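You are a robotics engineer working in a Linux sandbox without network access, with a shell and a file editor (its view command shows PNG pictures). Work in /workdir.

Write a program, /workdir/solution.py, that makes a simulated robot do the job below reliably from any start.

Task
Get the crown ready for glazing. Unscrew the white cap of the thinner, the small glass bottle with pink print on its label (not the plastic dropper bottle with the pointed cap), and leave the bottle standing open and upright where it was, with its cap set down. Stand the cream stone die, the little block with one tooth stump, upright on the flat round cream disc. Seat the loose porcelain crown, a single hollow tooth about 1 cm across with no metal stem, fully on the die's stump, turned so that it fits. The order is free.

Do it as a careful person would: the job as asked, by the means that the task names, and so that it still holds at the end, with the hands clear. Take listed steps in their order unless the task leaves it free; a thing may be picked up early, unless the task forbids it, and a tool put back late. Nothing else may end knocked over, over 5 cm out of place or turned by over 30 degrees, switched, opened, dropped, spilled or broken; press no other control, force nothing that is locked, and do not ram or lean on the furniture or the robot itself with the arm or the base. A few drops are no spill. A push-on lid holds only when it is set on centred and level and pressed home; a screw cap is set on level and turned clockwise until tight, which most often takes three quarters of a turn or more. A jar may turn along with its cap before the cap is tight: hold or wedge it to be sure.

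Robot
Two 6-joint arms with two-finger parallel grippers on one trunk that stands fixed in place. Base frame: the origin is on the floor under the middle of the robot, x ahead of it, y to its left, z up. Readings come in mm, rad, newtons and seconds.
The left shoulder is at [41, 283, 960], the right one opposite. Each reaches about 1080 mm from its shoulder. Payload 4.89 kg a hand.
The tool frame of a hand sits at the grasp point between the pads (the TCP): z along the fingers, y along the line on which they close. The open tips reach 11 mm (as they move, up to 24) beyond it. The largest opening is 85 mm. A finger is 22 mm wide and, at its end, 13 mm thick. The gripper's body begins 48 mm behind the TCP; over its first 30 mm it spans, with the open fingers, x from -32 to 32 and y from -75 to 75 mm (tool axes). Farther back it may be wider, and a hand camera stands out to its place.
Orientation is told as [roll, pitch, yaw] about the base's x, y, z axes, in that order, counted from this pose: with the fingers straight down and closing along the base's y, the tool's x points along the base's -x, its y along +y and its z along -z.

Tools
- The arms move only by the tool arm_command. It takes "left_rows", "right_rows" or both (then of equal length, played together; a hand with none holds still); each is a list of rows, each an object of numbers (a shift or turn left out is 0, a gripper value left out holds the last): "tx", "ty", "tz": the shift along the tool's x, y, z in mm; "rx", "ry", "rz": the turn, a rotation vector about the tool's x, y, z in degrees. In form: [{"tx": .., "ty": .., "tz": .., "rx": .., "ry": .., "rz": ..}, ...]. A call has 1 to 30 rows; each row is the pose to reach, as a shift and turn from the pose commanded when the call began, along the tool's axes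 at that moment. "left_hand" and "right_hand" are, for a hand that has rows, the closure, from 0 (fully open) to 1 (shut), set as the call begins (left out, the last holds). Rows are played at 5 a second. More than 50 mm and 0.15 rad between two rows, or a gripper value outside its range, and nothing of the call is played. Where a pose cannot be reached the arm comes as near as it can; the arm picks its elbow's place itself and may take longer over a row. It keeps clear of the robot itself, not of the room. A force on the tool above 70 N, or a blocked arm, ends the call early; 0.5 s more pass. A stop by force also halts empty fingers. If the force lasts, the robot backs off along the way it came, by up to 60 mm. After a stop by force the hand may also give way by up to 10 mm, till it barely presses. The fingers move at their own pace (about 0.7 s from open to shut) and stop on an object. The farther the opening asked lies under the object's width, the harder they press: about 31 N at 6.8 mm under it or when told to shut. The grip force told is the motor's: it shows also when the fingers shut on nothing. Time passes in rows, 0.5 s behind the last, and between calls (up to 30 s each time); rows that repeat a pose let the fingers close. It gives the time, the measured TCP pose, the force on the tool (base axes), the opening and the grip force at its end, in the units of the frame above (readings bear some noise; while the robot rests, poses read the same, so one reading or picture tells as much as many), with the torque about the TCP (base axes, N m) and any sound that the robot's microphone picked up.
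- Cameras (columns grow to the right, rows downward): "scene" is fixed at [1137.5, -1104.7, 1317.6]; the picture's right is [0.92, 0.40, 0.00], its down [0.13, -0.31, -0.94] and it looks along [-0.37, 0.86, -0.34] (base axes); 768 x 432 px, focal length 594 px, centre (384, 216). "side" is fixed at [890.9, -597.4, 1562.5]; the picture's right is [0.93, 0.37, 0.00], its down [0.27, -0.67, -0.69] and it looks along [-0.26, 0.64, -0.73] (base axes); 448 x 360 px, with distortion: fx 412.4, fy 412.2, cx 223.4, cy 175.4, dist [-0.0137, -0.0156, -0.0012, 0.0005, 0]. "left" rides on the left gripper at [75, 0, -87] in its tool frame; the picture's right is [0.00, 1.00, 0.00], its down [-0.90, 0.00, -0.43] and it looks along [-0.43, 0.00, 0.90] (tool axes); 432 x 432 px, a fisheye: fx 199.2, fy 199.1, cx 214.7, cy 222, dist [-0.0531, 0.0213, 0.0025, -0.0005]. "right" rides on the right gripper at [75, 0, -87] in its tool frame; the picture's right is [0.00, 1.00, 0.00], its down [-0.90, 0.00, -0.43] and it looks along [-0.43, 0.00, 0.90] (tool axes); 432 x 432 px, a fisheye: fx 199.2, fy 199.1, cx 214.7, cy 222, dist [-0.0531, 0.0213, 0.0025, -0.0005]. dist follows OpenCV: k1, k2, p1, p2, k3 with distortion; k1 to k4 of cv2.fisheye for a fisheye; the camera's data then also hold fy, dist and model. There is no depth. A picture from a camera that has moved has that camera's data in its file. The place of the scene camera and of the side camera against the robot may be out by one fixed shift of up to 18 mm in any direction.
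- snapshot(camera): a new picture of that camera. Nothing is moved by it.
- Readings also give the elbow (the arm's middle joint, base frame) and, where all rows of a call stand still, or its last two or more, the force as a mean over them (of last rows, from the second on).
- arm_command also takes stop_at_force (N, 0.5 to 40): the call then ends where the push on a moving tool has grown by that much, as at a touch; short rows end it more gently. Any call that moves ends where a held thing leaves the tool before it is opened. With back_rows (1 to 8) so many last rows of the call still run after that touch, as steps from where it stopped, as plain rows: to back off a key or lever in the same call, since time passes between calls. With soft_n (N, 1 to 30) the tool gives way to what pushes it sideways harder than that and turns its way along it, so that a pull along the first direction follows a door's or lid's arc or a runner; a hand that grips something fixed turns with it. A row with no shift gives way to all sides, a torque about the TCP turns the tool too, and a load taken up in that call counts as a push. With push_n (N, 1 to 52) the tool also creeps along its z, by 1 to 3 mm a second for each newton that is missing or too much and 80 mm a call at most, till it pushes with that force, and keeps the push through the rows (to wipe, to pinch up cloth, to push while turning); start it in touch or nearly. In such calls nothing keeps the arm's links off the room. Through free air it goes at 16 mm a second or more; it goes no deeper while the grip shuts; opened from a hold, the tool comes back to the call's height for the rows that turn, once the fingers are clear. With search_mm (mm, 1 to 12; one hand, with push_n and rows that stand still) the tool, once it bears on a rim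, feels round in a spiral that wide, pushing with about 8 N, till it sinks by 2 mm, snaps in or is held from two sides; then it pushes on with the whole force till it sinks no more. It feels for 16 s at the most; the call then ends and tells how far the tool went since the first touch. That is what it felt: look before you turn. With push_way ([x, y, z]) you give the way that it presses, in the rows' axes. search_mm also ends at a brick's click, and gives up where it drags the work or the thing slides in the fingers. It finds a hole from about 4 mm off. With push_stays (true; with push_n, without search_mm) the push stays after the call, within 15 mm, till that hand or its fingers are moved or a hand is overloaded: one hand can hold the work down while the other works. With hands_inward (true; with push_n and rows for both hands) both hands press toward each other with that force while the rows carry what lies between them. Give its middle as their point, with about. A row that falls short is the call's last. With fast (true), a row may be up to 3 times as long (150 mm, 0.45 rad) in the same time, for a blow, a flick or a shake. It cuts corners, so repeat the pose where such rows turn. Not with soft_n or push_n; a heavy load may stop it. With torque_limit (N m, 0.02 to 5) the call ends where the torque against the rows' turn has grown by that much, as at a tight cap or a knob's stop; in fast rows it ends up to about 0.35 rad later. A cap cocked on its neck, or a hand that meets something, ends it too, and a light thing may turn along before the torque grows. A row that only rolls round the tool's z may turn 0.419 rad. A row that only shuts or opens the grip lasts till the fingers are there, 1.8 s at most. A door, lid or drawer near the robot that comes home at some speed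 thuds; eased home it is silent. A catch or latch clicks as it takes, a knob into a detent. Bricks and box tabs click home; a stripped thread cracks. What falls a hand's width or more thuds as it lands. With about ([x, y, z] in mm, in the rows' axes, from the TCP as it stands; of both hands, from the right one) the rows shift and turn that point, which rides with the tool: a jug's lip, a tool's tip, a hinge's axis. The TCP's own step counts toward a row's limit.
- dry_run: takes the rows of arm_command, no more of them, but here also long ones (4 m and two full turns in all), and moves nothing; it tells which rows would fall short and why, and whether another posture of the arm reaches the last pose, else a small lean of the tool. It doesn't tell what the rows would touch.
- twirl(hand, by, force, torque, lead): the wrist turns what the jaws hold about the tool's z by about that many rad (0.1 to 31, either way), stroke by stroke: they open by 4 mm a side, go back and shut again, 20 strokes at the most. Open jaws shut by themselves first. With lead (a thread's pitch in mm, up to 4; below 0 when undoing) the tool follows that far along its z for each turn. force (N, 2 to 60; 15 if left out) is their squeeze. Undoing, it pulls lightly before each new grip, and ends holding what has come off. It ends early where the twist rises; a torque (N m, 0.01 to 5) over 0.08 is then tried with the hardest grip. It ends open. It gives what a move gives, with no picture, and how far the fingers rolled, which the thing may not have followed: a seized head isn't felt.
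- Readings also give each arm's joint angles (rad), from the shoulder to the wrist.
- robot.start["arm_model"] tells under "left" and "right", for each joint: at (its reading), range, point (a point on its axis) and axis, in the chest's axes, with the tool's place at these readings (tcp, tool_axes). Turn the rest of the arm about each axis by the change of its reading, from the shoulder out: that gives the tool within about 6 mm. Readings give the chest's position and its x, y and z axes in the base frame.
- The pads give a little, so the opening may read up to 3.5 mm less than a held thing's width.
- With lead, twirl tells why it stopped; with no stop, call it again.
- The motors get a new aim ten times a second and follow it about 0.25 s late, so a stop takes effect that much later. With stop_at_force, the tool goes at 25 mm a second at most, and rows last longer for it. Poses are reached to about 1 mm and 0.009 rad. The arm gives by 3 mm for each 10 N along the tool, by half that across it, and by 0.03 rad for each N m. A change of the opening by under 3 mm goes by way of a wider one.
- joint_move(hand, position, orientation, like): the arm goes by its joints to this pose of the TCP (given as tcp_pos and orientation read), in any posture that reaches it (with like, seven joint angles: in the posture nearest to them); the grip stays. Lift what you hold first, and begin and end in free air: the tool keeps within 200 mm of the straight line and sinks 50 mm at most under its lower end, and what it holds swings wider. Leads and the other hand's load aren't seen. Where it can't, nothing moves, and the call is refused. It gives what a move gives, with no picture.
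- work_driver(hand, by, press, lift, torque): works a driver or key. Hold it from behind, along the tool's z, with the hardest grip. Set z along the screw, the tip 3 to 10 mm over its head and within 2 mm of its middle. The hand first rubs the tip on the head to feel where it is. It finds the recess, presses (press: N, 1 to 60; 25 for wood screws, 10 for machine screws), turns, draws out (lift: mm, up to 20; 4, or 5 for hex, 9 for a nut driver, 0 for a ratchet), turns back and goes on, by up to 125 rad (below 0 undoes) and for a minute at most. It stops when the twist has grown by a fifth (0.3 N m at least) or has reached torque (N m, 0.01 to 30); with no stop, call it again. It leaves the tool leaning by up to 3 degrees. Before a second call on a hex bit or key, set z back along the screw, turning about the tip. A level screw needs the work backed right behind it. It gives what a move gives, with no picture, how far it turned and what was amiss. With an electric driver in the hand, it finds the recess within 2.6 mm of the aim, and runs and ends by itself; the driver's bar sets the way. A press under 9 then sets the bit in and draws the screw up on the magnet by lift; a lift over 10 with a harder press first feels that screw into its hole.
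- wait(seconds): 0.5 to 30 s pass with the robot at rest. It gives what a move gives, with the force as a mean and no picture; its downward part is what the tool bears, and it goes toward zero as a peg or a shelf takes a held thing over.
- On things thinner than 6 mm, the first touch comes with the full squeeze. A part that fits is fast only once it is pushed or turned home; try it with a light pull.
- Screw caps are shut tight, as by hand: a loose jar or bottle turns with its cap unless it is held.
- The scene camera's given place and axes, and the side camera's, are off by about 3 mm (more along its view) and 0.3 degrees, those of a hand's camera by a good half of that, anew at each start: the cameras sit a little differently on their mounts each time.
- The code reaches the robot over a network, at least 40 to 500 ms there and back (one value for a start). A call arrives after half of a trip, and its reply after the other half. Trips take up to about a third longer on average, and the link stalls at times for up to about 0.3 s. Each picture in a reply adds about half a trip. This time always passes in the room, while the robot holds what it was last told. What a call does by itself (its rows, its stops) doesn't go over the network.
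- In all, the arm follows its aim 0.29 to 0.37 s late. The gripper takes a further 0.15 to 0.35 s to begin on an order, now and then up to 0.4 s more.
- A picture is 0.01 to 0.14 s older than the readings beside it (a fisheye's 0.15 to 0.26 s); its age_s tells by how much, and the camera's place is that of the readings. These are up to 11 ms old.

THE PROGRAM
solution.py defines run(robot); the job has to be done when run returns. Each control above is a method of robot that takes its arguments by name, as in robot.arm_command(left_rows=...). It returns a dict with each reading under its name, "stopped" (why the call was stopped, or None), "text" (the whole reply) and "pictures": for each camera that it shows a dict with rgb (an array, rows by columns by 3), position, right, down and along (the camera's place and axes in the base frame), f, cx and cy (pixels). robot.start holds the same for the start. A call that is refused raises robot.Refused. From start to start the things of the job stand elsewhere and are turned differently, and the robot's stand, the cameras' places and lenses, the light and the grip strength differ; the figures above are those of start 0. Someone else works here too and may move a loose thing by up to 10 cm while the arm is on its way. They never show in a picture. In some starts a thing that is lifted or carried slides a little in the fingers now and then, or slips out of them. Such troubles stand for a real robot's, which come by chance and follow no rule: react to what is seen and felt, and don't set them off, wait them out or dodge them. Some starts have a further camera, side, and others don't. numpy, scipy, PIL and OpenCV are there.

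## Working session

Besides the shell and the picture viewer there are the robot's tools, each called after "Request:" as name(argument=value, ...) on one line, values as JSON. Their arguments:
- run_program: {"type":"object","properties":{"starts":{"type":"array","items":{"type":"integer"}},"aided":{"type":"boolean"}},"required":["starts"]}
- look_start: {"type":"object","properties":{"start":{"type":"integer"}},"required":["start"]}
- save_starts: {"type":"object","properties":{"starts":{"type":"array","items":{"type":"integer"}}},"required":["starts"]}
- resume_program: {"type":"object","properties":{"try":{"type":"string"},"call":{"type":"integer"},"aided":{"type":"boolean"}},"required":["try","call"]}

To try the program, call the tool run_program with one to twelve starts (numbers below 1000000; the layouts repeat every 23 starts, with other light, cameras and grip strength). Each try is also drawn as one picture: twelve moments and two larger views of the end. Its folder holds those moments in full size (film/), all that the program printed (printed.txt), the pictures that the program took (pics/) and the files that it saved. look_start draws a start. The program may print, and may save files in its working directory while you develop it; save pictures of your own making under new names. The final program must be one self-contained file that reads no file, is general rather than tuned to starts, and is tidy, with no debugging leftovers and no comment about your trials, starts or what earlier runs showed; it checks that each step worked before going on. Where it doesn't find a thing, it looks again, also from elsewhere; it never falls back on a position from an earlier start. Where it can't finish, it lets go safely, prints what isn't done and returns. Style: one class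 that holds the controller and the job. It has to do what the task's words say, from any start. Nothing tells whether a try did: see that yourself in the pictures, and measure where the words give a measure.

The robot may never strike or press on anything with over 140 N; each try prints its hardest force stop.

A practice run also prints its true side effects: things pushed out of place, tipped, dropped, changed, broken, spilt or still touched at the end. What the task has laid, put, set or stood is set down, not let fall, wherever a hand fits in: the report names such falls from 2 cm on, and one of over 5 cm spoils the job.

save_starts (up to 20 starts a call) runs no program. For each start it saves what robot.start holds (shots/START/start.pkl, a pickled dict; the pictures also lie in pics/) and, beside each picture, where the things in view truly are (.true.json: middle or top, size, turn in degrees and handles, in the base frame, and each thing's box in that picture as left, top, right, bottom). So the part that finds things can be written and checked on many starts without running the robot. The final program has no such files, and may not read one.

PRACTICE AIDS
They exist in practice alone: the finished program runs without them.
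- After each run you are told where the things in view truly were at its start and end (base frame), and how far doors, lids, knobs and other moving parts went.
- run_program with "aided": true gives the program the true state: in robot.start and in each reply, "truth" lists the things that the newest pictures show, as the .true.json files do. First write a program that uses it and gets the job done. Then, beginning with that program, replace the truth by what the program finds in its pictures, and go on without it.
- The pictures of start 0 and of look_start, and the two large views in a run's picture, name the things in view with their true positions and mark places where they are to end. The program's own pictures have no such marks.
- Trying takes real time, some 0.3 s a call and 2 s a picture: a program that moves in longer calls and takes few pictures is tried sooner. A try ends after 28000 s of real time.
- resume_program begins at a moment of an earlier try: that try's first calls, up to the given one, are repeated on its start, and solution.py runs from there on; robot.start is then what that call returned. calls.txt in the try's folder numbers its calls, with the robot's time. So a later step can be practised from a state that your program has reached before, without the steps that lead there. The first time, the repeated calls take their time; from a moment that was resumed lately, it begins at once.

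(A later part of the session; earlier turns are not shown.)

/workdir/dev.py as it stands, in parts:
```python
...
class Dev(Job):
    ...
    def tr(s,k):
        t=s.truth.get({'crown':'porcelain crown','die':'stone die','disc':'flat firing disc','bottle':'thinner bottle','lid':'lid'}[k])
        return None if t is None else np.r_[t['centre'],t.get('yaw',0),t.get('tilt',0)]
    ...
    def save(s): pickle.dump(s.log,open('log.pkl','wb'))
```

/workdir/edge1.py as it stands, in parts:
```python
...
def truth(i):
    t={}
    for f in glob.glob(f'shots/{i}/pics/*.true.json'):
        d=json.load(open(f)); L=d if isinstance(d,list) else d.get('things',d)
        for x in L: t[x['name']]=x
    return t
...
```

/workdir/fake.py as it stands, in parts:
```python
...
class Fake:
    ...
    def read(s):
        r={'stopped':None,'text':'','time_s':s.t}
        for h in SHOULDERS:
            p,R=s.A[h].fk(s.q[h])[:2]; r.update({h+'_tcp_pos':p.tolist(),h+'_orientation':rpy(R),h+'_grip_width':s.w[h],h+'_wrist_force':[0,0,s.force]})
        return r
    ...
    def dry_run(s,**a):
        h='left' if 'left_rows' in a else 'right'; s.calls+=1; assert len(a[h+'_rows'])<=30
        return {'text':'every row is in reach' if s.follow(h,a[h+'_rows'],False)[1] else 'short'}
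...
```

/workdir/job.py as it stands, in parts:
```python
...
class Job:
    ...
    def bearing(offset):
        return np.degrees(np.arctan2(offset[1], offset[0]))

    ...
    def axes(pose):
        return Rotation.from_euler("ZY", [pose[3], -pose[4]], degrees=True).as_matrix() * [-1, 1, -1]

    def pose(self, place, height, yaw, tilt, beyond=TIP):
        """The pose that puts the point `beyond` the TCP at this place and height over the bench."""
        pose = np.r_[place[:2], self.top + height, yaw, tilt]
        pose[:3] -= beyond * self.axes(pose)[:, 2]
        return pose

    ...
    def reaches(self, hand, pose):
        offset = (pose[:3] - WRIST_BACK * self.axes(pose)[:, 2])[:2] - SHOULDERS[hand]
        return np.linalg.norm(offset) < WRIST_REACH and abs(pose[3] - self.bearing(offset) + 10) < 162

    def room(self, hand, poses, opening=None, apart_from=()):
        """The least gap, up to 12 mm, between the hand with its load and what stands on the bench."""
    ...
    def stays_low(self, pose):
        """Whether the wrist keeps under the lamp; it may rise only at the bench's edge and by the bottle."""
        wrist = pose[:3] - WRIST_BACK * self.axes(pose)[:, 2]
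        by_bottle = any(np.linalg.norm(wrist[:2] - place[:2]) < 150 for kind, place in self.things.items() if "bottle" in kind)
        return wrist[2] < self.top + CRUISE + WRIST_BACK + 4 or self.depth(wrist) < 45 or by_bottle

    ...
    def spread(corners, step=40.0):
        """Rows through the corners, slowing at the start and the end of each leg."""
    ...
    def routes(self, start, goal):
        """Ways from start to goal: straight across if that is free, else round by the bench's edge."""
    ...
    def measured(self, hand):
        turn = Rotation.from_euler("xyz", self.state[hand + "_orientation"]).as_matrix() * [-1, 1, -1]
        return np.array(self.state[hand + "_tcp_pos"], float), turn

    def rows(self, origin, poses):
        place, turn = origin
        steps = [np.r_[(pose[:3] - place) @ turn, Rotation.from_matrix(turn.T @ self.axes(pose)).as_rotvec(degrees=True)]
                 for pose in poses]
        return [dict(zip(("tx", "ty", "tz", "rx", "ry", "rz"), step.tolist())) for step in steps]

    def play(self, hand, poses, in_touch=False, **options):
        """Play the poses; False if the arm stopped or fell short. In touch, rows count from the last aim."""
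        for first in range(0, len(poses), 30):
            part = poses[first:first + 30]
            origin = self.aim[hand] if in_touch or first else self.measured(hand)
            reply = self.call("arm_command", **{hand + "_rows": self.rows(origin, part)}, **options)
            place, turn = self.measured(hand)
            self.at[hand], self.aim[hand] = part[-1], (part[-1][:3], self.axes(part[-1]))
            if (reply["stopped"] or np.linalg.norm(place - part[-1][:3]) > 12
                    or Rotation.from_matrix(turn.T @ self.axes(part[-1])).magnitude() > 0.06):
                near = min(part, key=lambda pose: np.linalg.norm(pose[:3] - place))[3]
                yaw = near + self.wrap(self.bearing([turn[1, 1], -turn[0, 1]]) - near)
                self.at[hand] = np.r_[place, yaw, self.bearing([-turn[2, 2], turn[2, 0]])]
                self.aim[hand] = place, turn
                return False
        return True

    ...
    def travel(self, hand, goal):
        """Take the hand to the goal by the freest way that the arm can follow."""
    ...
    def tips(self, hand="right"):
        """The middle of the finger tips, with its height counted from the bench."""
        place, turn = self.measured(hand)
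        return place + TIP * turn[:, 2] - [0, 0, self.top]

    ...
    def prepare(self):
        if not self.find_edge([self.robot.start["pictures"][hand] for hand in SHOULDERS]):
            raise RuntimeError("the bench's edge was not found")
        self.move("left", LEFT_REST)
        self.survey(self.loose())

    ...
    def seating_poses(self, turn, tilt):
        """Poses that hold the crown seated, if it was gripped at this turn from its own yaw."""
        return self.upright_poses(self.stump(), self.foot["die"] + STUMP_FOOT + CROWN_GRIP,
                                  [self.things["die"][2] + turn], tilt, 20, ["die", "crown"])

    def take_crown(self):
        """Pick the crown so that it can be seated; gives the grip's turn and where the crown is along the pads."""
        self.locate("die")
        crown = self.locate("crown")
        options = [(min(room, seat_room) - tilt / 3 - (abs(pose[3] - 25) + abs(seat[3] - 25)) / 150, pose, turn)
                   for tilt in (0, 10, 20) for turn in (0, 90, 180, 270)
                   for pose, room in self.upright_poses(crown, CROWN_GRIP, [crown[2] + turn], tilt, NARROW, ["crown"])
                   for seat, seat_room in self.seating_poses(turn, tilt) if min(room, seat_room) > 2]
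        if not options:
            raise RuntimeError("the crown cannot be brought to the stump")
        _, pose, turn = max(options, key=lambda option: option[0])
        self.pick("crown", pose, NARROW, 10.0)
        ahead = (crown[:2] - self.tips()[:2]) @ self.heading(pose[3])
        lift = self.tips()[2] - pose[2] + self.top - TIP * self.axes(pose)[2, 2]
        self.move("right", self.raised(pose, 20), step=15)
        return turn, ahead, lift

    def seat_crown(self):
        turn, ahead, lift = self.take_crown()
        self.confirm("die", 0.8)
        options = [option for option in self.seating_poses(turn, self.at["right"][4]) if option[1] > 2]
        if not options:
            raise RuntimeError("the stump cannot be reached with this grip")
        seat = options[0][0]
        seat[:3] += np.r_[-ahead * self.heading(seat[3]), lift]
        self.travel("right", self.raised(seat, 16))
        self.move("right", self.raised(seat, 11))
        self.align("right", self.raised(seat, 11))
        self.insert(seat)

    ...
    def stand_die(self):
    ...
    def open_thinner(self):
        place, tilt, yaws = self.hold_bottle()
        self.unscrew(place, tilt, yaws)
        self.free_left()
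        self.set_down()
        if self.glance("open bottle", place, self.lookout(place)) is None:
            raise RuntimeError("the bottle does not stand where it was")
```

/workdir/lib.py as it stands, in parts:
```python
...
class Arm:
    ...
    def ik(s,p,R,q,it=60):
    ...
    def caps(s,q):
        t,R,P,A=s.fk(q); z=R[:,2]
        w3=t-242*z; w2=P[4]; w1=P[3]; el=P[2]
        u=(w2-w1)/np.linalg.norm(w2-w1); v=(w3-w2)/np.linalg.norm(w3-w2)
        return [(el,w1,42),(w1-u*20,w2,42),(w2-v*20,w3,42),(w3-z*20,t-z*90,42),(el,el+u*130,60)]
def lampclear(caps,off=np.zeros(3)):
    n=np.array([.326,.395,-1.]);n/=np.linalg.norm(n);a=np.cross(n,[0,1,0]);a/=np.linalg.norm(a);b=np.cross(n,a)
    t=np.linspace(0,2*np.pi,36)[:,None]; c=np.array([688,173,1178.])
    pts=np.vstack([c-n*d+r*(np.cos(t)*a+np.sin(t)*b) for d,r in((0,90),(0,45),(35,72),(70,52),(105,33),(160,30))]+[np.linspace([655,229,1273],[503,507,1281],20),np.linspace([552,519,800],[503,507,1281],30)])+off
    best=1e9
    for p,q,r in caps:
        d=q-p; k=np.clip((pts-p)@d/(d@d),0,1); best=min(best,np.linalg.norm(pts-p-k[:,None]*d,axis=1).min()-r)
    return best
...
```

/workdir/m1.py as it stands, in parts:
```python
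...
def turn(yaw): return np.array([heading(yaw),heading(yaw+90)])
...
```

```bash
cd /workdir && cat dev.py d2.py fake.py off1.py
```

```text
import pickle
class Dev(Job):
    def __init__(s,robot):
        super().__init__(robot); s.log=[]; s.truth={}; s.tag=''
        for t in robot.start.get('truth',[]): s.truth[t['name']]=t
    def call(s,name,**a):
        r=super().call(name,**a)
        for t in r.get('truth',[]) or []: s.truth[t['name']]=t
        return r
    def look(s,hand='right'):
        p=super().look(hand)
        s.log.append(dict(tag=s.tag,cam=hand,pic={k:v for k,v in p.items() if k!='light'},at=s.at[hand].copy(),bench=(s.inland,s.edge,s.top),truth=dict(s.truth),t=s.state['time_s'],w=s.state[hand+'_grip_width']))
        return p
    def tr(s,k):
        t=s.truth.get({'crown':'porcelain crown','die':'stone die','disc':'flat firing disc','bottle':'thinner bottle','lid':'lid'}[k])
        return None if t is None else np.r_[t['centre'],t.get('yaw',0),t.get('tilt',0)]
    def inspect(s,kind,guess):
        s.tag=kind; s.quiet=False; r=super().inspect(kind,guess); s.quiet=True
        print('inspect',kind,None if r is None else r.round(2),'true',s.tr(kind),'mount',(s.mount*[1,1,1,1e3,1e3,1e3]).round(1),'t',s.state['time_s']); return r
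    quiet=True
    def match(s,p,kind,*a,**k):
        r=super().match(p,kind,*a,**k)
        if not s.quiet: print('  m',kind,int(s.at['right'][3]),r[0].round(1),round(r[1],2),round(r[2],2))
        return r
    def survey(s,kinds):
        s.tag='survey'; super().survey(kinds)
        print('survey',{k:(v[:2]-s.tr(k)[:2]).round().tolist() if s.tr(k) is not None else v.round().tolist() for k,v in s.things.items()},'t',s.state['time_s'])
    def save(s): pickle.dump(s.log,open('log.pkl','wb'))

def run(robot):
    j=Dev(robot)
    try:
        j.prepare()
        for k in ('die','crown','bottle'): j.locate(k)
    except RuntimeError as e: print('FAIL',e)
    finally: j.save()
# kinematic stand-in for the robot, to check plans offline
import sys,pickle,time,numpy as np
import job; from job import *
from lib import Arm,lampclear,rpy
from edge1 import truth
from scipy.spatial.transform import Rotation as Rot
np.set_printoptions(precision=1,suppress=True,linewidth=170)
class Fake:
    class Refused(Exception): pass
    def __init__(s,n):
        s.start=pickle.load(open(f'shots/{n}/start.pkl','rb')); T=truth(n); b=np.array(T['thinner bottle']['centre'][:2]); s.off=np.r_[b-[813,-63],0]
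        s.T={'bottle':np.r_[b,0],'crown':np.r_[np.array([665,71])+s.off[:2],-45],'die':np.r_[T['stone die']['centre'][:2],T['stone die']['yaw']],'disc':np.r_[T['flat firing disc']['centre'][:2],0]}
        s.A={h:Arm(s.start,h) for h in SHOULDERS}; s.q={h:np.array(s.start[h+'_joint angles'])[Arm.J] for h in SHOULDERS}
        s.w={'left':85,'right':85}; s.lamp={'left':(999,),'right':(999,)}; s.t=0; s.calls=0; s.pics=0; s.widths=[]; s.force=0; s.arms=(999,)
    def read(s):
        r={'stopped':None,'text':'','time_s':s.t}
        for h in SHOULDERS:
            p,R=s.A[h].fk(s.q[h])[:2]; r.update({h+'_tcp_pos':p.tolist(),h+'_orientation':rpy(R),h+'_grip_width':s.w[h],h+'_wrist_force':[0,0,s.force]})
        return r
    def follow(s,h,rows,check):
        q=s.q[h]; p,R=s.A[h].fk(q)[:2]; last=(p,R)
        for r in rows:
            g=(p+R@[r.get(k,0) for k in('tx','ty','tz')],R@Rot.from_rotvec([r.get(k,0) for k in('rx','ry','rz')],degrees=True).as_matrix())
            if check: assert np.linalg.norm(g[0]-last[0])<=50 and Rot.from_matrix(last[1].T@g[1]).magnitude()<=.15,(r,'row too long')
            last=g; q,e=s.A[h].ik(*g,q)
            if e>1: return q,False
            if check:
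                c=lampclear(s.A[h].caps(q),s.off); s.lamp[h]=min(s.lamp[h],(round(c),s.stage,g[0].round().tolist()))
                o='left' if h=='right' else 'right'
                P=[np.concatenate([np.c_[np.linspace(a,b,8),np.full(8,r)] for a,b,r in s.A[k].caps(qq)]) for k,qq in((h,q),(o,s.q[o]))]
                s.arms=min(s.arms,(round((np.linalg.norm(P[0][:,None,:3]-P[1][None,:,:3],axis=2)-P[0][:,None,3]-P[1][None,:,3]).min()),s.stage))
        return q,True
    def dry_run(s,**a):
        h='left' if 'left_rows' in a else 'right'; s.calls+=1; assert len(a[h+'_rows'])<=30
        return {'text':'every row is in reach' if s.follow(h,a[h+'_rows'],False)[1] else 'short'}
    def arm_command(s,**a):
        h='left' if 'left_rows' in a else 'right'; assert len(a[h+'_rows'])<=30
        s.q[h],ok=s.follow(h,a[h+'_rows'],True); s.t+=len(a[h+'_rows'])*.2+.7; s.calls+=1
        if not ok: print('   SHORT',h,s.stage)
        if h+'_hand' in a: s.w[h]=85*(1-a[h+'_hand'])
        return s.read()
    def wait(s,seconds): s.t+=seconds; s.calls+=1; return s.read()
C0=pickle.load(open('clutter0.pkl','rb'))
class FJ(Job):
    def find_edge(s,p): s.inland,s.edge,s.top=45,376.5+s.robot.off[:2].sum()*.7071,760; return True
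    def touch_bench(s,p): s.move('right',s.pose(s.spot(s.along(s.at['right']),-13),63,-45,0),right_hand=1-NARROW/85)
    def look(s,hand='right'): s.robot.pics+=1; s.settle(hand); return None
    def blobs(s,p,k,n): return [s.robot.T[k].copy()]
    def recognise(s,p,k): return s.robot.T[k].copy()
    def map_clutter(s,p): s.clutter=C0+np.r_[s.robot.off,0]
    def match(s,p,k,g,*a,**kw): return s.robot.T[k.replace('open ','')].copy(),.9,.3
    def lever(s,*a): return np.zeros((2,6))
    def feel(s,hand,goal,force=3.,step=1.5):
        c=sys._getframe(1).f_code.co_name; back={'set_down':2,'press_crown':7,'insert':3,'stand_die':4}.get(c,0)
        super().feel(hand,s.raised(goal,back),force,step); return back>0
    def grip(s,h,o):
        super().grip(h,o)
        if o==0:
            f=sys._getframe(1); s.robot.w[h]=s.state[h+'_grip_width']={'pick':f.f_locals.get('width'),'hold_bottle':24.5,'unscrew':18.5}.get(f.f_code.co_name,0)
            if f.f_code.co_name=='unscrew': s.n=getattr(s,'n',0)+1; s.robot.force=-6*(s.n<3); s.info['cap']=(f.f_locals['tilt'],int(f.f_locals['yaws'][0]),int(f.f_locals['yaws'][-1]),int(s.at['left'][3]))
            if f.f_code.co_name=='pick': s.info[f.f_locals['kind']]=s.at['right'][3:].round().tolist()
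        return s.state[h+'_grip_width']
    def move(s,hand,*c,**k):
        if hasattr(s,'info') and s.things:
            r=s.room(hand,s.spread([s.at[hand],*c],10)); f=sys._getframe(1).f_code.co_name
            if r<3 and f=='travel': print('   tight',hand,s.robot.stage,sys._getframe(2).f_code.co_name,round(r,1))
        super().move(hand,*c,**k)
def trial(n,shift=None):
    r=Fake(n)
    if shift: r.T[shift[0]][:2]+=shift[1]
    j=FJ(r); j.info={}; t0=time.time()
    try:
        for r.stage in ('prepare','seat_crown','stand_die','open_thinner'): getattr(j,r.stage)()
    except RuntimeError as e: print('   FAIL',r.stage,e)
    print(n,shift or '',j.info,'lamp',r.lamp,'arms',r.arms,'t',round(r.t),'calls',r.calls,'pics',r.pics,'cpu',round(time.time()-t0))
if __name__=='__main__':
    for n in sys.argv[1:]: trial(int(n))
# offline helper: rebuild a Job round logged pictures
import pickle,numpy as np,cv2,time,sys
from job import *
from mont import mont
np.set_printoptions(precision=2,suppress=True,linewidth=170)
class FR:
    def __init__(s,n): s.start=pickle.load(open(f'shots/{n%23}/start.pkl','rb'))
def relook(j,pic,at,w):
    j.at['right']=at; j.state['right_grip_width']=w; j.settle=lambda h:None
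    j.call=lambda *a,**k:{'pictures':{'right':pic}}
    return j.look()
NM={'crown':'porcelain crown','die':'stone die','disc':'flat firing disc','bottle':'thinner bottle'}
if __name__=='__main__':
    ims=[]
    for n in (0,1,2,4,6,9,12,13,19,22,27,33):
        L=pickle.load(open(f'runs/010_start{n}/log.pkl','rb')); j=Job(FR(n)); j.inland,j.edge,_=L[0]['edge']; j.top=760
        T={t['name']:t for l in L[1:] for t in l['read']['truth']}
        pics=[relook(j,l['pic'],np.r_[l['read']['right_tcp_pos'],-45,0],85) for l in L[1:7]]
        t0=time.time(); s=str(n)
        for k in SHAPES:
            p=j.blobs(pics,k,3)[0] if k=='crown' else j.recognise(pics,k)
            if p is not None: j.things[k]=p
            s+=f" {k} {None if p is None else (p-[*T[NM[k]]['centre'][:2],T[NM[k]]['yaw']]).round()[:3 if k=='die' else 2]}"
        print(s,[round(j.pinkness(p,j.things['bottle']),2) for p in pics[:4]],round(time.time()-t0,1))
        j.map_clutter(pics)
        im=np.zeros((230,700,3),np.uint8)
        for x,y,r,h in j.clutter:
            u=j.along(np.array([x,y])); v=j.depth(np.array([x,y])); cv2.circle(im,(int(u+100)//2,228-int(v)//2),2,{14:(255,0,0),28:(255,255,0),45:(0,255,0),70:(0,255,255),100:(0,128,255),160:(0,0,255)}[int(h)],-1)
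        for k,p in j.things.items(): cv2.circle(im,(int(j.along(p)+100)//2,228-int(j.depth(p))//2),int(SHAPES[k]['radius']/2),(255,255,255),1)
        ims.append(im)
    mont(ims[:8],'v/a.png',2)
    p=pics[2]; im=p['rgb'][...,::-1].copy(); im[p['free']==0]//=2; im[p['free']==0]+=np.uint8([60,0,0]); cv2.imwrite('v/b.png',im)
```

```bash
cd /workdir && cat > d3.py <<'EOF'

def run(robot):
    j=Dev(robot)
    np.set_printoptions(precision=2,suppress=True,linewidth=170)
    try:
        j.prepare()
        j.seat_crown()
        print('seated',j.tr('crown'),j.tr('die'))
        j.stand_die()
        j.open_thinner()
    except RuntimeError as e: print('FAIL',e)
    finally: j.save()
EOF
cat >> dev.py <<'EOF'
    def feel(s,hand,goal,force=3.,step=1.5):
        r=super().feel(hand,goal,force,step)
        import sys
        print('feel',sys._getframe(1).f_code.co_name,r,'over goal',round(s.measured(hand)[0][2]-goal[2],2),'F',s.state[hand+'_wrist_force'],'t',s.state['time_s']); return r
    def push(s,force,**o):
        super().push(force,**o); print('push',force,o,'tips',s.tips().round(2),'F',s.state['right_wrist_force'],s.state['stopped'],'|',s.state['text'][-200:] if o else '')
    def press_crown(s,*a):
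        r=super().press_crown(*a); print('press',round(r,2)); return r
    def grip(s,h,o):
        r=super().grip(h,o)
        if o==0: print('grip',h,r,s.at[h].round(1))
        return r
EOF
cat job.py dev.py d3.py > solution.py; (python fake.py 1 2 3 4 5 6 7 8 9 10 11 12 13 15 16 17 18 19 20 21 22 > fake.out 2>&1 &)
```

```text
(no output)
```

Request:
run_program(starts=[14], aided=true)

```text
start 14: the program crashed; ended at 164 s after 97 calls; force stops 0; side effects: none; picture: runs/011_start14/film.png
truly, at the start (base frame, mm): thinner bottle middle [849.0, -28.0, 792.0], turned -45.0 degrees; stone die middle [635.0, -7.0, 773.0], turned -32.0 degrees; flat firing disc middle [730.0, -107.0, 764.0], turned -14.0 degrees; lamp head middle [695.0, 186.0, 1257.0], turned to -0.0 degrees (shut 0.0, open 35.0); syringe cap middle [636.0, 303.0, 767.0], turned 137.0 degrees; glaze syringe middle [673.0, 268.0, 767.0], turned 137.0 degrees; porcelain crown middle [700.0, 106.0, 765.0], turned -45.0 degrees; ceramic-tipped tweezers leaf middle [688.0, 281.0, 767.0], turned to 4.5 degrees (shut 0.0, open 4.0); ceramic-tipped tweezers middle [694.0, 280.0, 761.0], turned -45.0 degrees; syringe plunger middle [730.0, 214.0, 767.0], slid to -0.0 (shut 0.0, open 45.0); shade tab middle [634.0, 382.0, 767.0], turned 5.0 degrees; shade tab middle [784.0, 152.0, 762.0], turned 46.0 degrees; shade tab middle [643.0, 384.0, 767.0], turned 5.0 degrees; shade tab middle [653.0, 386.0, 767.0], turned 5.0 degrees; shade tab middle [662.0, 384.0, 767.0], turned 5.0 degrees; shade guide middle [706.0, 367.0, 766.0], turned 5.0 degrees
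truly, at the end (base frame, mm): thinner bottle middle [849.0, -28.0, 792.0], turned -45.0 degrees; stone die middle [637.0, -3.0, 773.0], turned -32.0 degrees; flat firing disc middle [730.0, -107.0, 764.0], turned -14.0 degrees; porcelain crown middle [632.0, 5.0, 783.0], turned -32.0 degrees; lid middle [849.0, -28.0, 820.0], turned -45.0 degrees; shade tab middle [784.0, 152.0, 762.0], turned 46.0 degrees; syringe plunger middle [730.0, 214.0, 767.0], slid to -0.0 (shut 0.0, open 45.0); shade tab middle [866.0, 73.0, 762.0], turned 33.0 degrees; shade tab middle [876.0, 90.0, 762.0], turned 55.0 degrees; glaze syringe middle [673.0, 268.0, 767.0], turned 137.0 degrees; ceramic-tipped tweezers leaf middle [688.0, 281.0, 767.0], turned to 4.5 degrees (shut 0.0, open 4.0); ceramic-tipped tweezers middle [694.0, 280.0, 761.0], turned -45.0 degrees; lower lamp arm middle [565.0, 548.0, 1046.0], turned to -0.0 degrees (shut 0.0, open 25.0); thin glaze brush middle [792.0, 247.0, 762.0], turned -47.0 degrees; syringe cap middle [636.0, 303.0, 767.0], turned 137.0 degrees; blue spatula middle [954.0, -15.0, 762.0], turned 132.0 degrees
truly, parts that move: lamp head turns from 0 (shut) to 35 (open) degrees: -0 at the start, -0 to -0 on the way, -0 at the end; ceramic-tipped tweezers leaf turns from 0 (shut) to 4 (open) degrees: 4.5 at the start, 4.5 to 4.5 on the way, 4.5 at the end; syringe plunger slides from 0 (shut) to 45 (open) mm: -0 at the start, -0 to -0 on the way, -0 at the end; lower lamp arm turns from 0 (shut) to 25 (open) degrees: -0 at the start, -0 to -0 on the way, -0 at the end; lamp swivel turns from 0 (shut) to 100 (open) degrees: -0 at the start, -0 to -0 on the way, -0 at the end; powder jar lid turns from 0 (shut) to 170 (open) degrees: 128 at the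 start, 128 to 128 on the way, 128 at the end; locking tweezers leaf turns from 0 (shut) to 4 (open) degrees: 4.5 at the start, 4.5 to 4.5 on the way, 4.5 at the end; tweezers slide lock slides from 0 (shut) to 80 (open) mm: 0 at the start, 0 to 0 on the way, 0 at the end
feel touch_bench True over goal 59.8 F [-0.5, 1.2, 0.6] t 46.8
survey {'crown': [-3.0, 1.0], 'die': [-3.0, -2.0], 'disc': [-3.0, -2.0], 'bottle': [-2.0, -1.0]} t 48.5
  m die -135 [632.4  -5.7 -31.5] 0.89 0.4
  m die -15 [635.1 -10.  -31.7] 0.88 0.38
  m die 105 [637.7  -5.7 -31.6] 0.8 0.24
inspect die [635.06  -7.15 -31.6 ] true [635.  -7. 773. -32.   0.] mount [ 2.7 -0.4 -0.7  0.1  0.8  0.6] t 80.6
  m crown 135 [700.9 108.6 -43.2] 0.7 0.17
  m crown 15 [701.1 103.4 -44. ] 0.87 0.2
  m crown -105 [696.5 106.5 -42.3] 0.68 0.13
inspect crown [699.53 105.99 -43.14] true [700. 106. 765. -45.   0.] mount [ 2.8  0.4 -1.7 -0.6  1.   0.4] t 106.8
feel pick False over goal -1.4 F [0.2, -0.9, 0.0] t 130.1
grip right 10.2 [699.5 106.  785.3  46.9   0. ]
feel insert True over goal 1.41 F [-0.7, -0.6, 1.5] t 159.6
push 10 {} tips [632.66   5.74  20.93] F [-2.0, -2.6, 8.9] None | 
Traceback (most recent call last):
  File "solution.py", line 925, in run
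    j.seat_crown()
    ~~~~~~~~~~~~^^
  File "solution.py", line 746, in seat_crown
    self.insert(seat)
    ~~~~~~~~~~~^^^^^^
  File "solution.py", line 755, in insert
    self.release(20, self.raised(seat, 22))
    ~~~~~~~~~~~~^^^^^^^^^^^^^^^^^^^^^^^^^^^
  File "solution.py", line 653, in release
    self.move("right", above, step=15)
    ~~~~~~~~~^^^^^^^^^^^^^^^^^^^^^^^^^
  File "solution.py", line 210, in move
    if not self.play(hand, self.spread([self.at[hand], *corners], step), **options):
           ~~~~~~~~~^^^^^^^^^^^^^^^^^^^^^^^^^^^^^^^^^^^^^^^^^^^^^^^^^^^^^^^^^^^^^^^
  File "solution.py", line 197, in play
    reply = self.call("arm_command", **{hand + "_rows": self.rows(origin, part)}, **options)
  File "solution.py", line 885, in call
    r=super().call(name,**a)
  File "solution.py", line 178, in call
    reply = getattr(self.robot, name)(**arguments)
Refused: row 1 steps farther than a row can; nothing moved
```

```bash
cd /workdir && ls runs/011_start14; tail -22 runs/011_start14/calls.txt | cut -c1-330; cat fake.out
```

```text
calls.txt
film
film.png
log.pkl
pics
printed.txt
solution.py
75 133.2 s arm_command
76 134.7 s dry_run
77 136.4 s arm_command
78 137.6 s wait
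79 138.8 s wait
80 138.9 s snapshot
81 140.2 s dry_run
82 141.8 s arm_command
83 142.7 s arm_command
84 143.9 s wait
85 145.1 s arm_command
86 146.2 s wait
87 147.4 s arm_command
88 148.6 s wait
89 149.7 s arm_command
90 150.9 s wait
91 152.0 s arm_command
92 153.2 s wait
93 154.4 s arm_command
94 159.6 s arm_command
95 162.0 s arm_command
96 164.2 s arm_command
```

View /workdir/runs/011_start14/film.png

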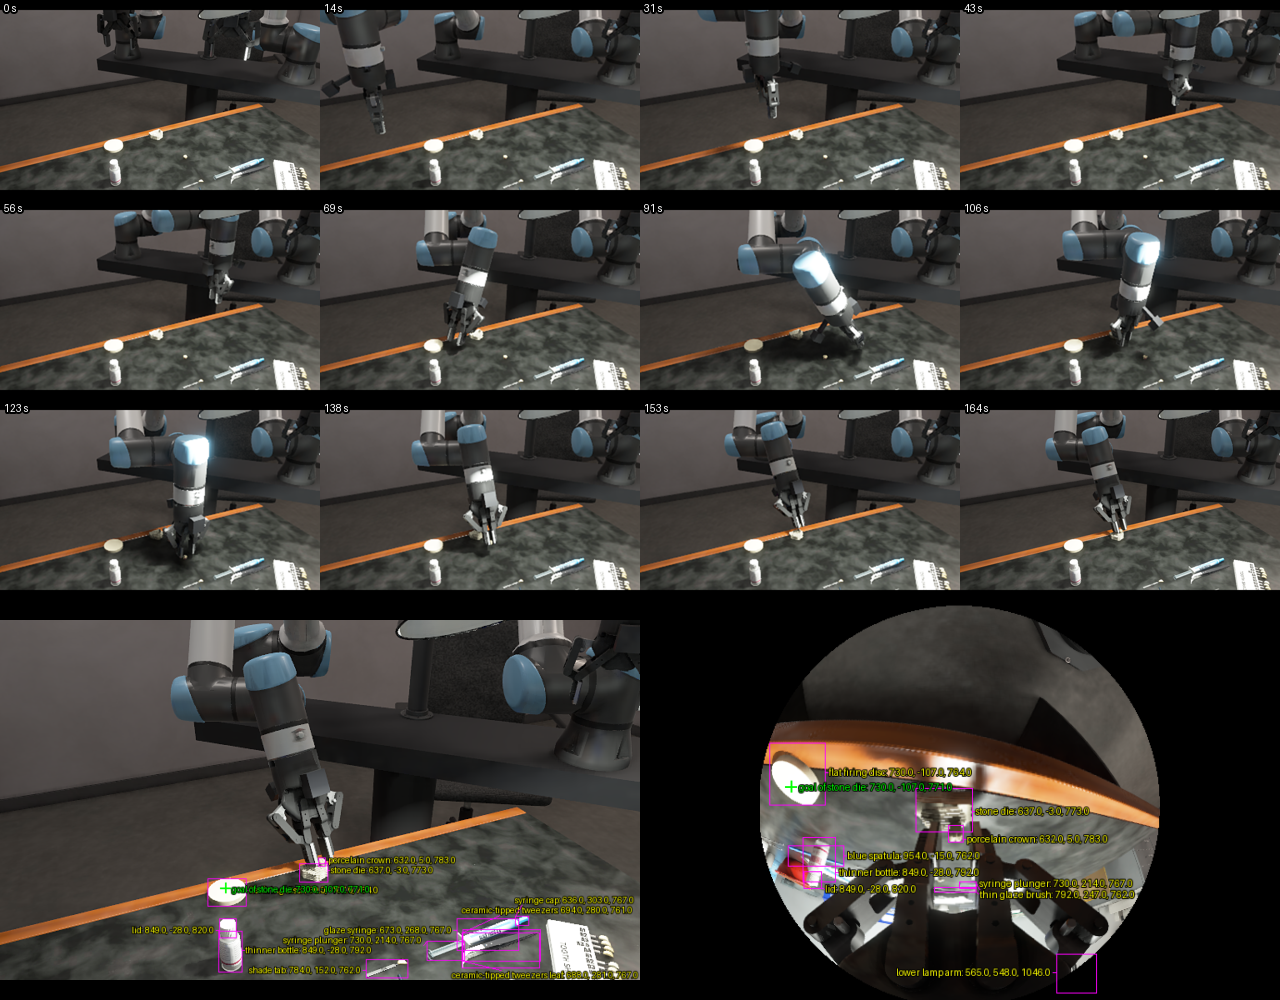

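```bash
cd /workdir && python - <<'EOF'
s=open('job.py').read()
s=s.replace("self.bearing([-turn[2, 2], turn[2, 0]])]","self.bearing(-turn[2, ::-2])]")
s=s.replace("return turn, ahead, lift","return turn, pose[4], ahead, lift").replace("turn, ahead, lift = self.take_crown()","turn, tilt, ahead, lift = self.take_crown()").replace("self.seating_poses(turn, self.at[\"right\"][4])","self.seating_poses(turn, tilt)")
open('job.py','w').write(s)
import numpy as np, job
t=job.Job.axes([0,0,0,40,25]); print(job.Job.bearing(-t[2,::-2]), job.Job.bearing([t[1,1],-t[0,1]]))
EOF
sleep 240; cat fake.out; pgrep -f fake.py
```

```text
25.000000000000004 39.99999999999999
1  {'crown': [45.0, 0.0], 'die': [132.0, 0.0], 'cap': (12, 55, 110, -90)} lamp {'left': (59, 'open_thinner', [734.0, 102.0, 855.0]), 'right': (34, 'seat_crown', [736.0, 70.0, 806.0])} arms (47, 'open_thinner') t 216 calls 137 pics 22 cpu 18
   FAIL seat_crown the stump cannot be reached with this grip
2  {'crown': [45.0, 0.0]} lamp {'left': (136, 'prepare', [496.0, 241.0, 1070.0]), 'right': (34, 'seat_crown', [736.0, 141.0, 806.0])} arms (189, 'seat_crown') t 72 calls 47 pics 15 cpu 7
3  {'crown': [45.0, 0.0], 'die': [-5.0, 0.0], 'cap': (18, 45, 90, -100)} lamp {'left': (70, 'prepare', [564.0, 285.0, 1053.0]), 'right': (34, 'seat_crown', [736.0, 141.0, 806.0])} arms (53, 'open_thinner') t 206 calls 136 pics 22 cpu 21
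4  {'crown': [45.0, 0.0], 'die': [-58.0, 0.0], 'cap': (12, 75, 145, -70)} lamp {'left': (58, 'prepare', [505.0, 223.0, 1066.0]), 'right': (34, 'seat_crown', [665.0, 141.0, 806.0])} arms (47, 'open_thinner') t 223 calls 137 pics 22 cpu 23
   FAIL stand_die there is no free way for the right hand
5  {'crown': [-45.0, 10.0], 'die': [31.0, 10.0]} lamp {'left': (105, 'prepare', [496.0, 239.0, 1042.0]), 'right': (30, 'seat_crown', [698.0, 179.0, 807.0])} arms (202, 'seat_crown') t 114 calls 81 pics 17 cpu 11
   FAIL seat_crown the stump cannot be reached with this grip
6  {'crown': [45.0, 0.0]} lamp {'left': (61, 'prepare', [504.0, 223.0, 1078.0]), 'right': (18, 'seat_crown', [665.0, 71.0, 823.0])} arms (143, 'prepare') t 76 calls 46 pics 15 cpu 8
7  {'crown': [45.0, 0.0], 'die': [57.0, 0.0], 'cap': (12, 45, 100, -100)} lamp {'left': (79, 'open_thinner', [730.0, 194.0, 852.0]), 'right': (34, 'seat_crown', [701.0, 176.0, 806.0])} arms (47, 'open_thinner') t 219 calls 138 pics 22 cpu 17
8  {'crown': [45.0, 0.0], 'die': [-35.0, 0.0], 'cap': (12, 55, 110, -90)} lamp {'left': (59, 'open_thinner', [734.0, 103.0, 855.0]), 'right': (34, 'seat_crown', [736.0, 71.0, 806.0])} arms (47, 'open_thinner') t 214 calls 136 pics 22 cpu 20
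9  {'crown': [45.0, 0.0], 'die': [32.0, 0.0], 'cap': (12, 75, 145, -70)} lamp {'left': (61, 'open_thinner', [676.0, 63.0, 855.0]), 'right': (34, 'seat_crown', [701.0, 35.0, 806.0])} arms (47, 'open_thinner') t 225 calls 137 pics 22 cpu 24
10  {'crown': [-45.0, 0.0], 'die': [30.0, 0.0], 'cap': (18, 45, 90, -100)} lamp {'left': (71, 'open_thinner', [765.0, 159.0, 852.0]), 'right': (34, 'seat_crown', [736.0, 141.0, 806.0])} arms (53, 'open_thinner') t 196 calls 135 pics 22 cpu 24
   FAIL stand_die there is no free way for the right hand
11  {'crown': [-45.0, 0.0], 'die': [91.0, 10.0]} lamp {'left': (51, 'prepare', [510.0, 207.0, 1049.0]), 'right': (34, 'seat_crown', [665.0, 71.0, 806.0])} arms (143, 'prepare') t 118 calls 83 pics 17 cpu 18
   tight right seat_crown inspect 2.5
   tight right seat_crown glance 2.5
   tight right seat_crown seat_crown 2.5
   tight right stand_die glance 2.5
   tight right stand_die pick 2.5
   FAIL stand_die there is no free way for the right hand
12  {'crown': [45.0, 0.0], 'die': [41.0, 0.0]} lamp {'left': (92, 'prepare', [481.0, 267.0, 1016.0]), 'right': (18, 'seat_crown', [665.0, 70.0, 823.0])} arms (58, 'seat_crown') t 120 calls 71 pics 16 cpu 21
   FAIL stand_die there is no free way for the right hand
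13  {'crown': [-45.0, 0.0], 'die': [-84.0, 0.0]} lamp {'left': (52, 'prepare', [510.0, 208.0, 1058.0]), 'right': (18, 'seat_crown', [665.0, 71.0, 823.0])} arms (143, 'prepare') t 120 calls 81 pics 17 cpu 21
15  {'crown': [45.0, 0.0], 'die': [-38.0, 0.0], 'cap': (12, 75, 145, -70)} lamp {'left': (37, 'prepare', [529.0, 155.0, 1080.0]), 'right': (34, 'seat_crown', [665.0, 70.0, 806.0])} arms (47, 'open_thinner') t 220 calls 135 pics 22 cpu 29
16  {'crown': [-45.0, 0.0], 'die': [38.0, 0.0], 'cap': (12, 55, 110, -90)} lamp {'left': (59, 'open_thinner', [734.0, 102.0, 855.0]), 'right': (33, 'seat_crown', [744.0, 59.0, 807.0])} arms (47, 'open_thinner') t 216 calls 136 pics 22 cpu 28
   FAIL stand_die there is no free way for the right hand
17  {'crown': [-45.0, 0.0], 'die': [77.0, 0.0]} lamp {'left': (98, 'prepare', [499.0, 234.0, 1060.0]), 'right': (17, 'seat_crown', [693.0, 92.0, 823.0])} arms (175, 'prepare') t 119 calls 82 pics 17 cpu 19
   FAIL stand_die there is no free way for the right hand
18  {'crown': [45.0, 0.0], 'die': [46.0, 0.0]} lamp {'left': (96, 'prepare', [431.0, 192.0, 1017.0]), 'right': (34, 'seat_crown', [630.0, 106.0, 806.0])} arms (142, 'prepare') t 119 calls 81 pics 17 cpu 16
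19  {'crown': [-45.0, 0.0], 'die': [61.0, 0.0], 'cap': (12, 75, 130, -70)} lamp {'left': (56, 'prepare', [550.0, 279.0, 1014.0]), 'right': (17, 'seat_crown', [693.0, 92.0, 823.0])} arms (47, 'open_thinner') t 210 calls 136 pics 22 cpu 25
20  {'crown': [45.0, 0.0], 'die': [-56.0, 0.0], 'cap': (18, 45, 90, -100)} lamp {'left': (71, 'open_thinner', [765.0, 159.0, 852.0]), 'right': (34, 'seat_crown', [736.0, 141.0, 806.0])} arms (53, 'open_thinner') t 202 calls 136 pics 22 cpu 25
21  {'crown': [-45.0, 0.0], 'die': [62.0, 0.0], 'cap': (12, 55, 110, -90)} lamp {'left': (59, 'open_thinner', [734.0, 102.0, 855.0]), 'right': (16, 'seat_crown', [722.0, 56.0, 823.0])} arms (47, 'open_thinner') t 217 calls 136 pics 22 cpu 26
22  {'crown': [135.0, 0.0], 'die': [-46.0, 0.0], 'cap': (12, 45, 100, -100)} lamp {'left': (79, 'open_thinner', [730.0, 194.0, 852.0]), 'right': (34, 'seat_crown', [701.0, 176.0, 806.0])} arms (47, 'open_thinner') t 222 calls 138 pics 22 cpu 28
```

```bash
cd /workdir && python - <<'EOF'
s=open('fake.py').read()
s=s.replace("def trial(n,shift=None):","""    def travel(s,hand,goal):
        try: super().travel(hand,goal)
        except RuntimeError:
            print('   from',s.at[hand],'to',goal,sys._getframe(1).f_code.co_name,'held',s.held,'rooms',s.room(hand,[s.at[hand]]),s.room(hand,[goal]),'low',s.stays_low(s.at[hand]),s.stays_low(goal),s.things)
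            for c in list(s.routes(s.at[hand],goal))[:10]:
                P=s.spread([s.at[hand],*c],20); print('     ',all(s.stays_low(p) for p in P),round(s.room(hand,P),1),all(s.reaches(hand,p) for p in P),s.robot.dry_run(right_rows=s.rows(s.measured(hand),P[::-(len(P)//30+1)][::-1]))['text'][:5],end=';')
            print(); raise
def trial(n,shift=None):""")
open('fake.py','w').write(s)
EOF
python fake.py 0 12 13 > f1.out 2>&1 & python fake.py 2 6 18 > f2.out 2>&1; wait; cat f1.out f2.out
```

```text
   from [ 930.9 -178.4  830.    20.    10. ] to [ 950.2 -173.6  834.5   20.    10. ] press_crown held None rooms 10.120626991356403 12.0 low True False {'die': array([ 936., -176., -153.]), 'disc': array([ 936., -176.,    0.]), 'bottle': array([813., -63.,   0.])}
      False 10.1 True every;      False 10.1 True every;      False 10.1 True every;      False 10.1 True every;      False 10.1 True every;      False 10.1 True every;      False 12.0 True every;      False 12.0 True every;      False 12.0 True every;      False 10.1 True every;
   FAIL stand_die there is no free way for the right hand
0  {'crown': [45.0, 0.0], 'die': [44.0, 10.0]} lamp {'left': (70, 'prepare', [499.0, 236.0, 1092.0]), 'right': (34, 'seat_crown', [665.0, 71.0, 806.0])} arms (143, 'prepare') t 120 calls 91 pics 17 cpu 18
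   tight right seat_crown travel 2.5
   tight right seat_crown travel 2.5
   tight right seat_crown travel 2.5
   tight right stand_die travel 2.5
   tight right stand_die travel 2.5
   from [606.1 187.4 806.5  41.    0. ] to [810 -67 804  30  10] glance held die rooms 12.0 5.422483356584795 low True True {'die': array([610., 189., -49.]), 'disc': array([ 747., -104.,    0.]), 'bottle': array([813., -64.,   0.])}
      True -13.0 True every;      True -12.1 True every;      True -11.6 True every;      True -7.0 True every;      True -7.0 True every;      True -7.0 True every;      False 5.4 True every;      False 5.4 True every;      False 5.4 True every;      True -3.0 True every;
   FAIL stand_die there is no free way for the right hand
12  {'crown': [45.0, 0.0], 'die': [41.0, 0.0]} lamp {'left': (92, 'prepare', [481.0, 267.0, 1016.0]), 'right': (18, 'seat_crown', [665.0, 70.0, 823.0])} arms (58, 'seat_crown') t 119 calls 81 pics 16 cpu 20
   from [ 948.7 -340.3  828.5  -80.     0. ] to [ 948.9 -329.3  833.   -80.     0. ] press_crown held None rooms 9.195652173913004 12.0 low False False {'die': array([ 948., -339.,  -73.]), 'disc': array([ 948., -339.,    0.]), 'bottle': array([813., -63.,   0.])}
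      False 9.2 True every;      False 9.2 True every;      False 9.2 True every;      False 9.2 True every;      False 9.2 True every;      False 9.2 True every;      False 12.0 True every;      False 12.0 True every;      False 12.0 True every;      False 9.2 True every;
   FAIL stand_die there is no free way for the right hand
13  {'crown': [-45.0, 0.0], 'die': [-84.0, 0.0]} lamp {'left': (52, 'prepare', [510.0, 208.0, 1058.0]), 'right': (18, 'seat_crown', [665.0, 71.0, 823.0])} arms (143, 'prepare') t 119 calls 91 pics 17 cpu 20
2  {'crown': [45.0, 0.0], 'die': [-4.0, 0.0], 'cap': (18, 45, 90, -100)} lamp {'left': (71, 'open_thinner', [765.0, 159.0, 852.0]), 'right': (16, 'seat_crown', [655.0, 225.0, 828.0])} arms (53, 'open_thinner') t 208 calls 136 pics 22 cpu 30
6  {'crown': [45.0, 0.0], 'die': [34.0, 0.0], 'cap': (12, 75, 145, -70)} lamp {'left': (61, 'prepare', [504.0, 223.0, 1078.0]), 'right': (18, 'seat_crown', [665.0, 71.0, 823.0])} arms (47, 'open_thinner') t 225 calls 136 pics 22 cpu 30
   from [ 811.2 -199.3  828.5   40.     0. ] to [ 820.8 -193.9  833.    40.     0. ] press_crown held None rooms 9.195652173913004 12.0 low False False {'die': array([ 812., -198., -133.]), 'disc': array([ 812., -198.,    0.]), 'bottle': array([778., -28.,   0.])}
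      False 9.2 True every;      False 9.2 True every;      False 9.2 True every;      False 9.2 True every;      False 9.2 True every;      False 9.2 True every;      False 12.0 True every;      False 12.0 True every;      False 12.0 True every;      False 9.2 True every;
   FAIL stand_die there is no free way for the right hand
18  {'crown': [45.0, 0.0], 'die': [46.0, 0.0]} lamp {'left': (96, 'prepare', [431.0, 192.0, 1017.0]), 'right': (34, 'seat_crown', [630.0, 106.0, 806.0])} arms (142, 'prepare') t 118 calls 91 pics 17 cpu 16
```

```bash
cd /workdir && cat lib.py | sed -n 1,80p; python - <<'EOF'
import numpy as np,pickle
from lib import *
from edge1 import truth
from job import Job
st=pickle.load(open('shots/0/start.pkl','rb')); A=Arm(st,'right'); q0=np.array(st['right_joint angles'])[Arm.J]
print('max vertical TCP z with 10 mm of room, layout frame')
for y in range(250,-301,-50):
    row=[]
    for x in range(500,951,50):
        q=q0; best=0
        for z in range(800,960,10):
            q,e=A.ik(np.array([x,y,z]),Job.axes([0,0,0,0,0]),q)
            if e>1: best=best or -1; break
            if lampclear(A.caps(q),np.zeros(3))<10: break
            best=z
        row.append(best)
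    print(y,row)
for n in range(23):
    T=truth(n); o=np.array(T['thinner bottle']['centre'][:2])-[813,-63]
    print(n,(np.array(T['flat firing disc']['centre'][:2])-o),(np.array(T['stone die']['centre'][:2])-o),end=' | ')
EOF
```

```text
import numpy as np, cv2, pickle, time
from scipy.spatial.transform import Rotation as Rot
R0=np.diag([-1.,1.,-1.])
def RZ(d): return Rot.from_euler('z',d,degrees=True).as_matrix()
def RY(d): return Rot.from_euler('y',d,degrees=True).as_matrix()
def RX(d): return Rot.from_euler('x',d,degrees=True).as_matrix()
def ori(yaw,tilt=0,roll=0):
    # tilt>0: fingers point ahead (along yaw), camera lower
    return RZ(yaw)@RY(-tilt)@RX(roll)@R0
def rpy(R): return Rot.from_matrix(R@R0.T).as_euler('xyz').tolist()
CAM=np.array([75.,0,-87])
def rod(a,t):
    K=np.array([[0,-a[2],a[1]],[a[2],0,-a[0]],[-a[1],a[0],0]]); return np.eye(3)+np.sin(t)*K+(1-np.cos(t))*K@K
class Arm:
    J=[0,1,3,4,5,6]
    def __init__(s,start,h):
        m=start['arm_model'][h]; o=np.array(start['chest position'])
        s.at=np.array(m['at'])[s.J]; s.rng=np.array(m['range'])[s.J]; s.pt=np.array(m['point'])[s.J]+o
        s.ax=np.array(m['axis'])[s.J]; s.ax/=np.linalg.norm(s.ax,axis=1)[:,None]
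        s.tcp=np.array(m['tcp'])+o; s.R=Rot.from_matrix(np.array(m['tool_axes']).T).as_matrix()
    def fk(s,q):
        R=np.eye(3); t=np.zeros(3); P=[];A=[]
        for p,a,d in zip(s.pt,s.ax,q-s.at):
            P.append(R@p+t);A.append(R@a); Q=rod(a,d); t=t+R@(p-Q@p); R=R@Q
        return R@s.tcp+t,R@s.R,np.array(P),np.array(A)
    def ik(s,p,R,q,it=60):
        q=q.copy()
        for _ in range(it):
            t,Rt,P,A=s.fk(q); e=np.r_[p-t,200*Rot.from_matrix(R@Rt.T).as_rotvec()]
            if np.linalg.norm(e)<0.1: break
            Jm=np.vstack([np.cross(A,t-P).T,200*A.T])
            dq=np.linalg.solve(Jm.T@Jm+9*np.eye(6),Jm.T@e); dq*=min(1,0.3/max(abs(dq).max(),1e-9))
            q=np.clip(q+dq,s.rng[:,0],s.rng[:,1])
        return q,np.linalg.norm(e)
    def caps(s,q):
        t,R,P,A=s.fk(q); z=R[:,2]
        w3=t-242*z; w2=P[4]; w1=P[3]; el=P[2]
        u=(w2-w1)/np.linalg.norm(w2-w1); v=(w3-w2)/np.linalg.norm(w3-w2)
        return [(el,w1,42),(w1-u*20,w2,42),(w2-v*20,w3,42),(w3-z*20,t-z*90,42),(el,el+u*130,60)]
def lampclear(caps,off=np.zeros(3)):
    n=np.array([.326,.395,-1.]);n/=np.linalg.norm(n);a=np.cross(n,[0,1,0]);a/=np.linalg.norm(a);b=np.cross(n,a)
    t=np.linspace(0,2*np.pi,36)[:,None]; c=np.array([688,173,1178.])
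    pts=np.vstack([c-n*d+r*(np.cos(t)*a+np.sin(t)*b) for d,r in((0,90),(0,45),(35,72),(70,52),(105,33),(160,30))]+[np.linspace([655,229,1273],[503,507,1281],20),np.linspace([552,519,800],[503,507,1281],30)])+off
    best=1e9
    for p,q,r in caps:
        d=q-p; k=np.clip((pts-p)@d/(d@d),0,1); best=min(best,np.linalg.norm(pts-p-k[:,None]*d,axis=1).min()-r)
    return best
class Short(Exception): pass
class B:
    dry=0
    def __init__(s,robot):
        s.r=robot; s.last=robot.start; s.truth={}; s.n=0; s.log=[]; s.take(robot.start)
        s.cmd={h:s.pose(h) for h in('left','right')}
    def take(s,rep):
        s.last=dict(s.last); s.last.update(rep)
        for t in rep.get('truth',[]) or []:
            if isinstance(t,dict): s.truth[t['name']]=t
        return rep
    def pose(s,h):
        return np.array(s.last[h+'_tcp_pos'],float), Rot.from_euler('xyz',s.last[h+'_orientation']).as_matrix()@R0
    def row(s,h,p,R):
        p0,Rc=s.cmd[h]
        return dict(zip(('tx','ty','tz','rx','ry','rz'),map(float,np.r_[Rc.T@(np.array(p,float)-p0),np.degrees(Rot.from_matrix(Rc.T@R).as_rotvec())])))
    def play(s,h,poses,grip=None,**kw):
        for i in range(0,len(poses),30):
            a={h+'_rows':[s.row(h,*x) for x in poses[i:i+30]]}
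            if s.dry and len(poses)>2:
                d=s.r.dry_run(**a)
                if 'every row is in reach' not in d['text']: print('DRY',d['text'][:600])
            a.update(kw)
            if grip is not None: a[h+'_hand']=grip
            rep=s.take(s.r.arm_command(**a))
            s.cmd[h]=poses[i:i+30][-1]
            if rep['stopped'] or 'push_n' in kw or 'soft_n' in kw: s.cmd[h]=s.pose(h); print(rep['text'].split('time_s')[0][:400],rep['stopped']); break
        p,R=poses[-1]; q,Rq=s.pose(h)
        print('move',h,np.round(p,1),'err',np.round(q-p,1),np.round(Rot.from_matrix(Rq@R.T).as_rotvec(),3),'F',rep[h+'_wrist_force'],'w',rep[h+'_grip_width'],rep['stopped'] or '')
        if not rep['stopped'] and 'push_n' not in kw and (np.linalg.norm(q-p)>6 or np.linalg.norm(Rot.from_matrix(Rq@R.T).as_rotvec())>0.04):
            print('SHORT',rep['text']); s.cmd[h]=s.pose(h); raise Short()
        return rep
    def line(s,a,b,step=40,astep=0.13):
max vertical TCP z with 10 mm of room, layout frame
250 [950, 950, 850, 840, -1, -1, -1, -1, -1, -1]
200 [950, 950, 840, 850, 840, -1, -1, -1, -1, -1]
150 [950, 950, 820, 830, 840, 840, -1, -1, -1, -1]
100 [950, 950, 830, 820, 830, 850, 860, -1, -1, -1]
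50 [950, 950, 950, 850, 850, 880, 950, 830, -1, -1]
0 [950, 950, 950, 950, 950, 950, 950, 940, -1, -1]
-50 [950, 950, 950, 950, 950, 950, 950, 950, 830, -1]
-100 [950, 950, 950, 950, 950, 950, 950, 950, 930, -1]
-150 [950, 950, 950, 950, 950, 950, 950, 950, 950, -1]
-200 [950, 950, 950, 950, 950, 950, 950, 950, 950, 840]
-250 [950, 950, 950, 950, 950, 950, 950, 950, 950, 900]
-300 [950, 950, 950, 950, 950, 950, 950, 950, 950, 930]
0 [ 936. -176.] [629. -91.] | 1 [ 713. -158.] [508.  87.] | 2 [ 838. -199.] [575. 158.] | 3 [ 749. -171.] [629. -86.] | 4 [ 859. -304.] [777. -24.] | 5 [ 882. -251.] [738.  41.] | 6 [ 810. -212.] [ 786. -133.] | 7 [ 852. -278.] [532.  85.] | 8 [ 812. -154.] [665. -73.] | 9 [ 814. -265.] [497.  29.] | 10 [ 849. -264.] [695. -85.] | 11 [ 953. -285.] [583.  16.] | 12 [ 747. -103.] [610. 190.] | 13 [ 948. -339.] [ 795. -125.] | 14 [ 694. -142.] [599. -42.] | 15 [ 867. -269.] [703. -47.] | 16 [ 845. -177.] [646.  -1.] | 17 [ 876. -190.] [533. 124.] | 18 [ 847. -233.] [ 696. -101.] | 19 [739. -90.] [630. -91.] | 20 [688. -81.] [572.  51.] | 21 [ 773. -237.] [674.  18.] | 22 [ 839. -287.] [548. 177.] | 
```

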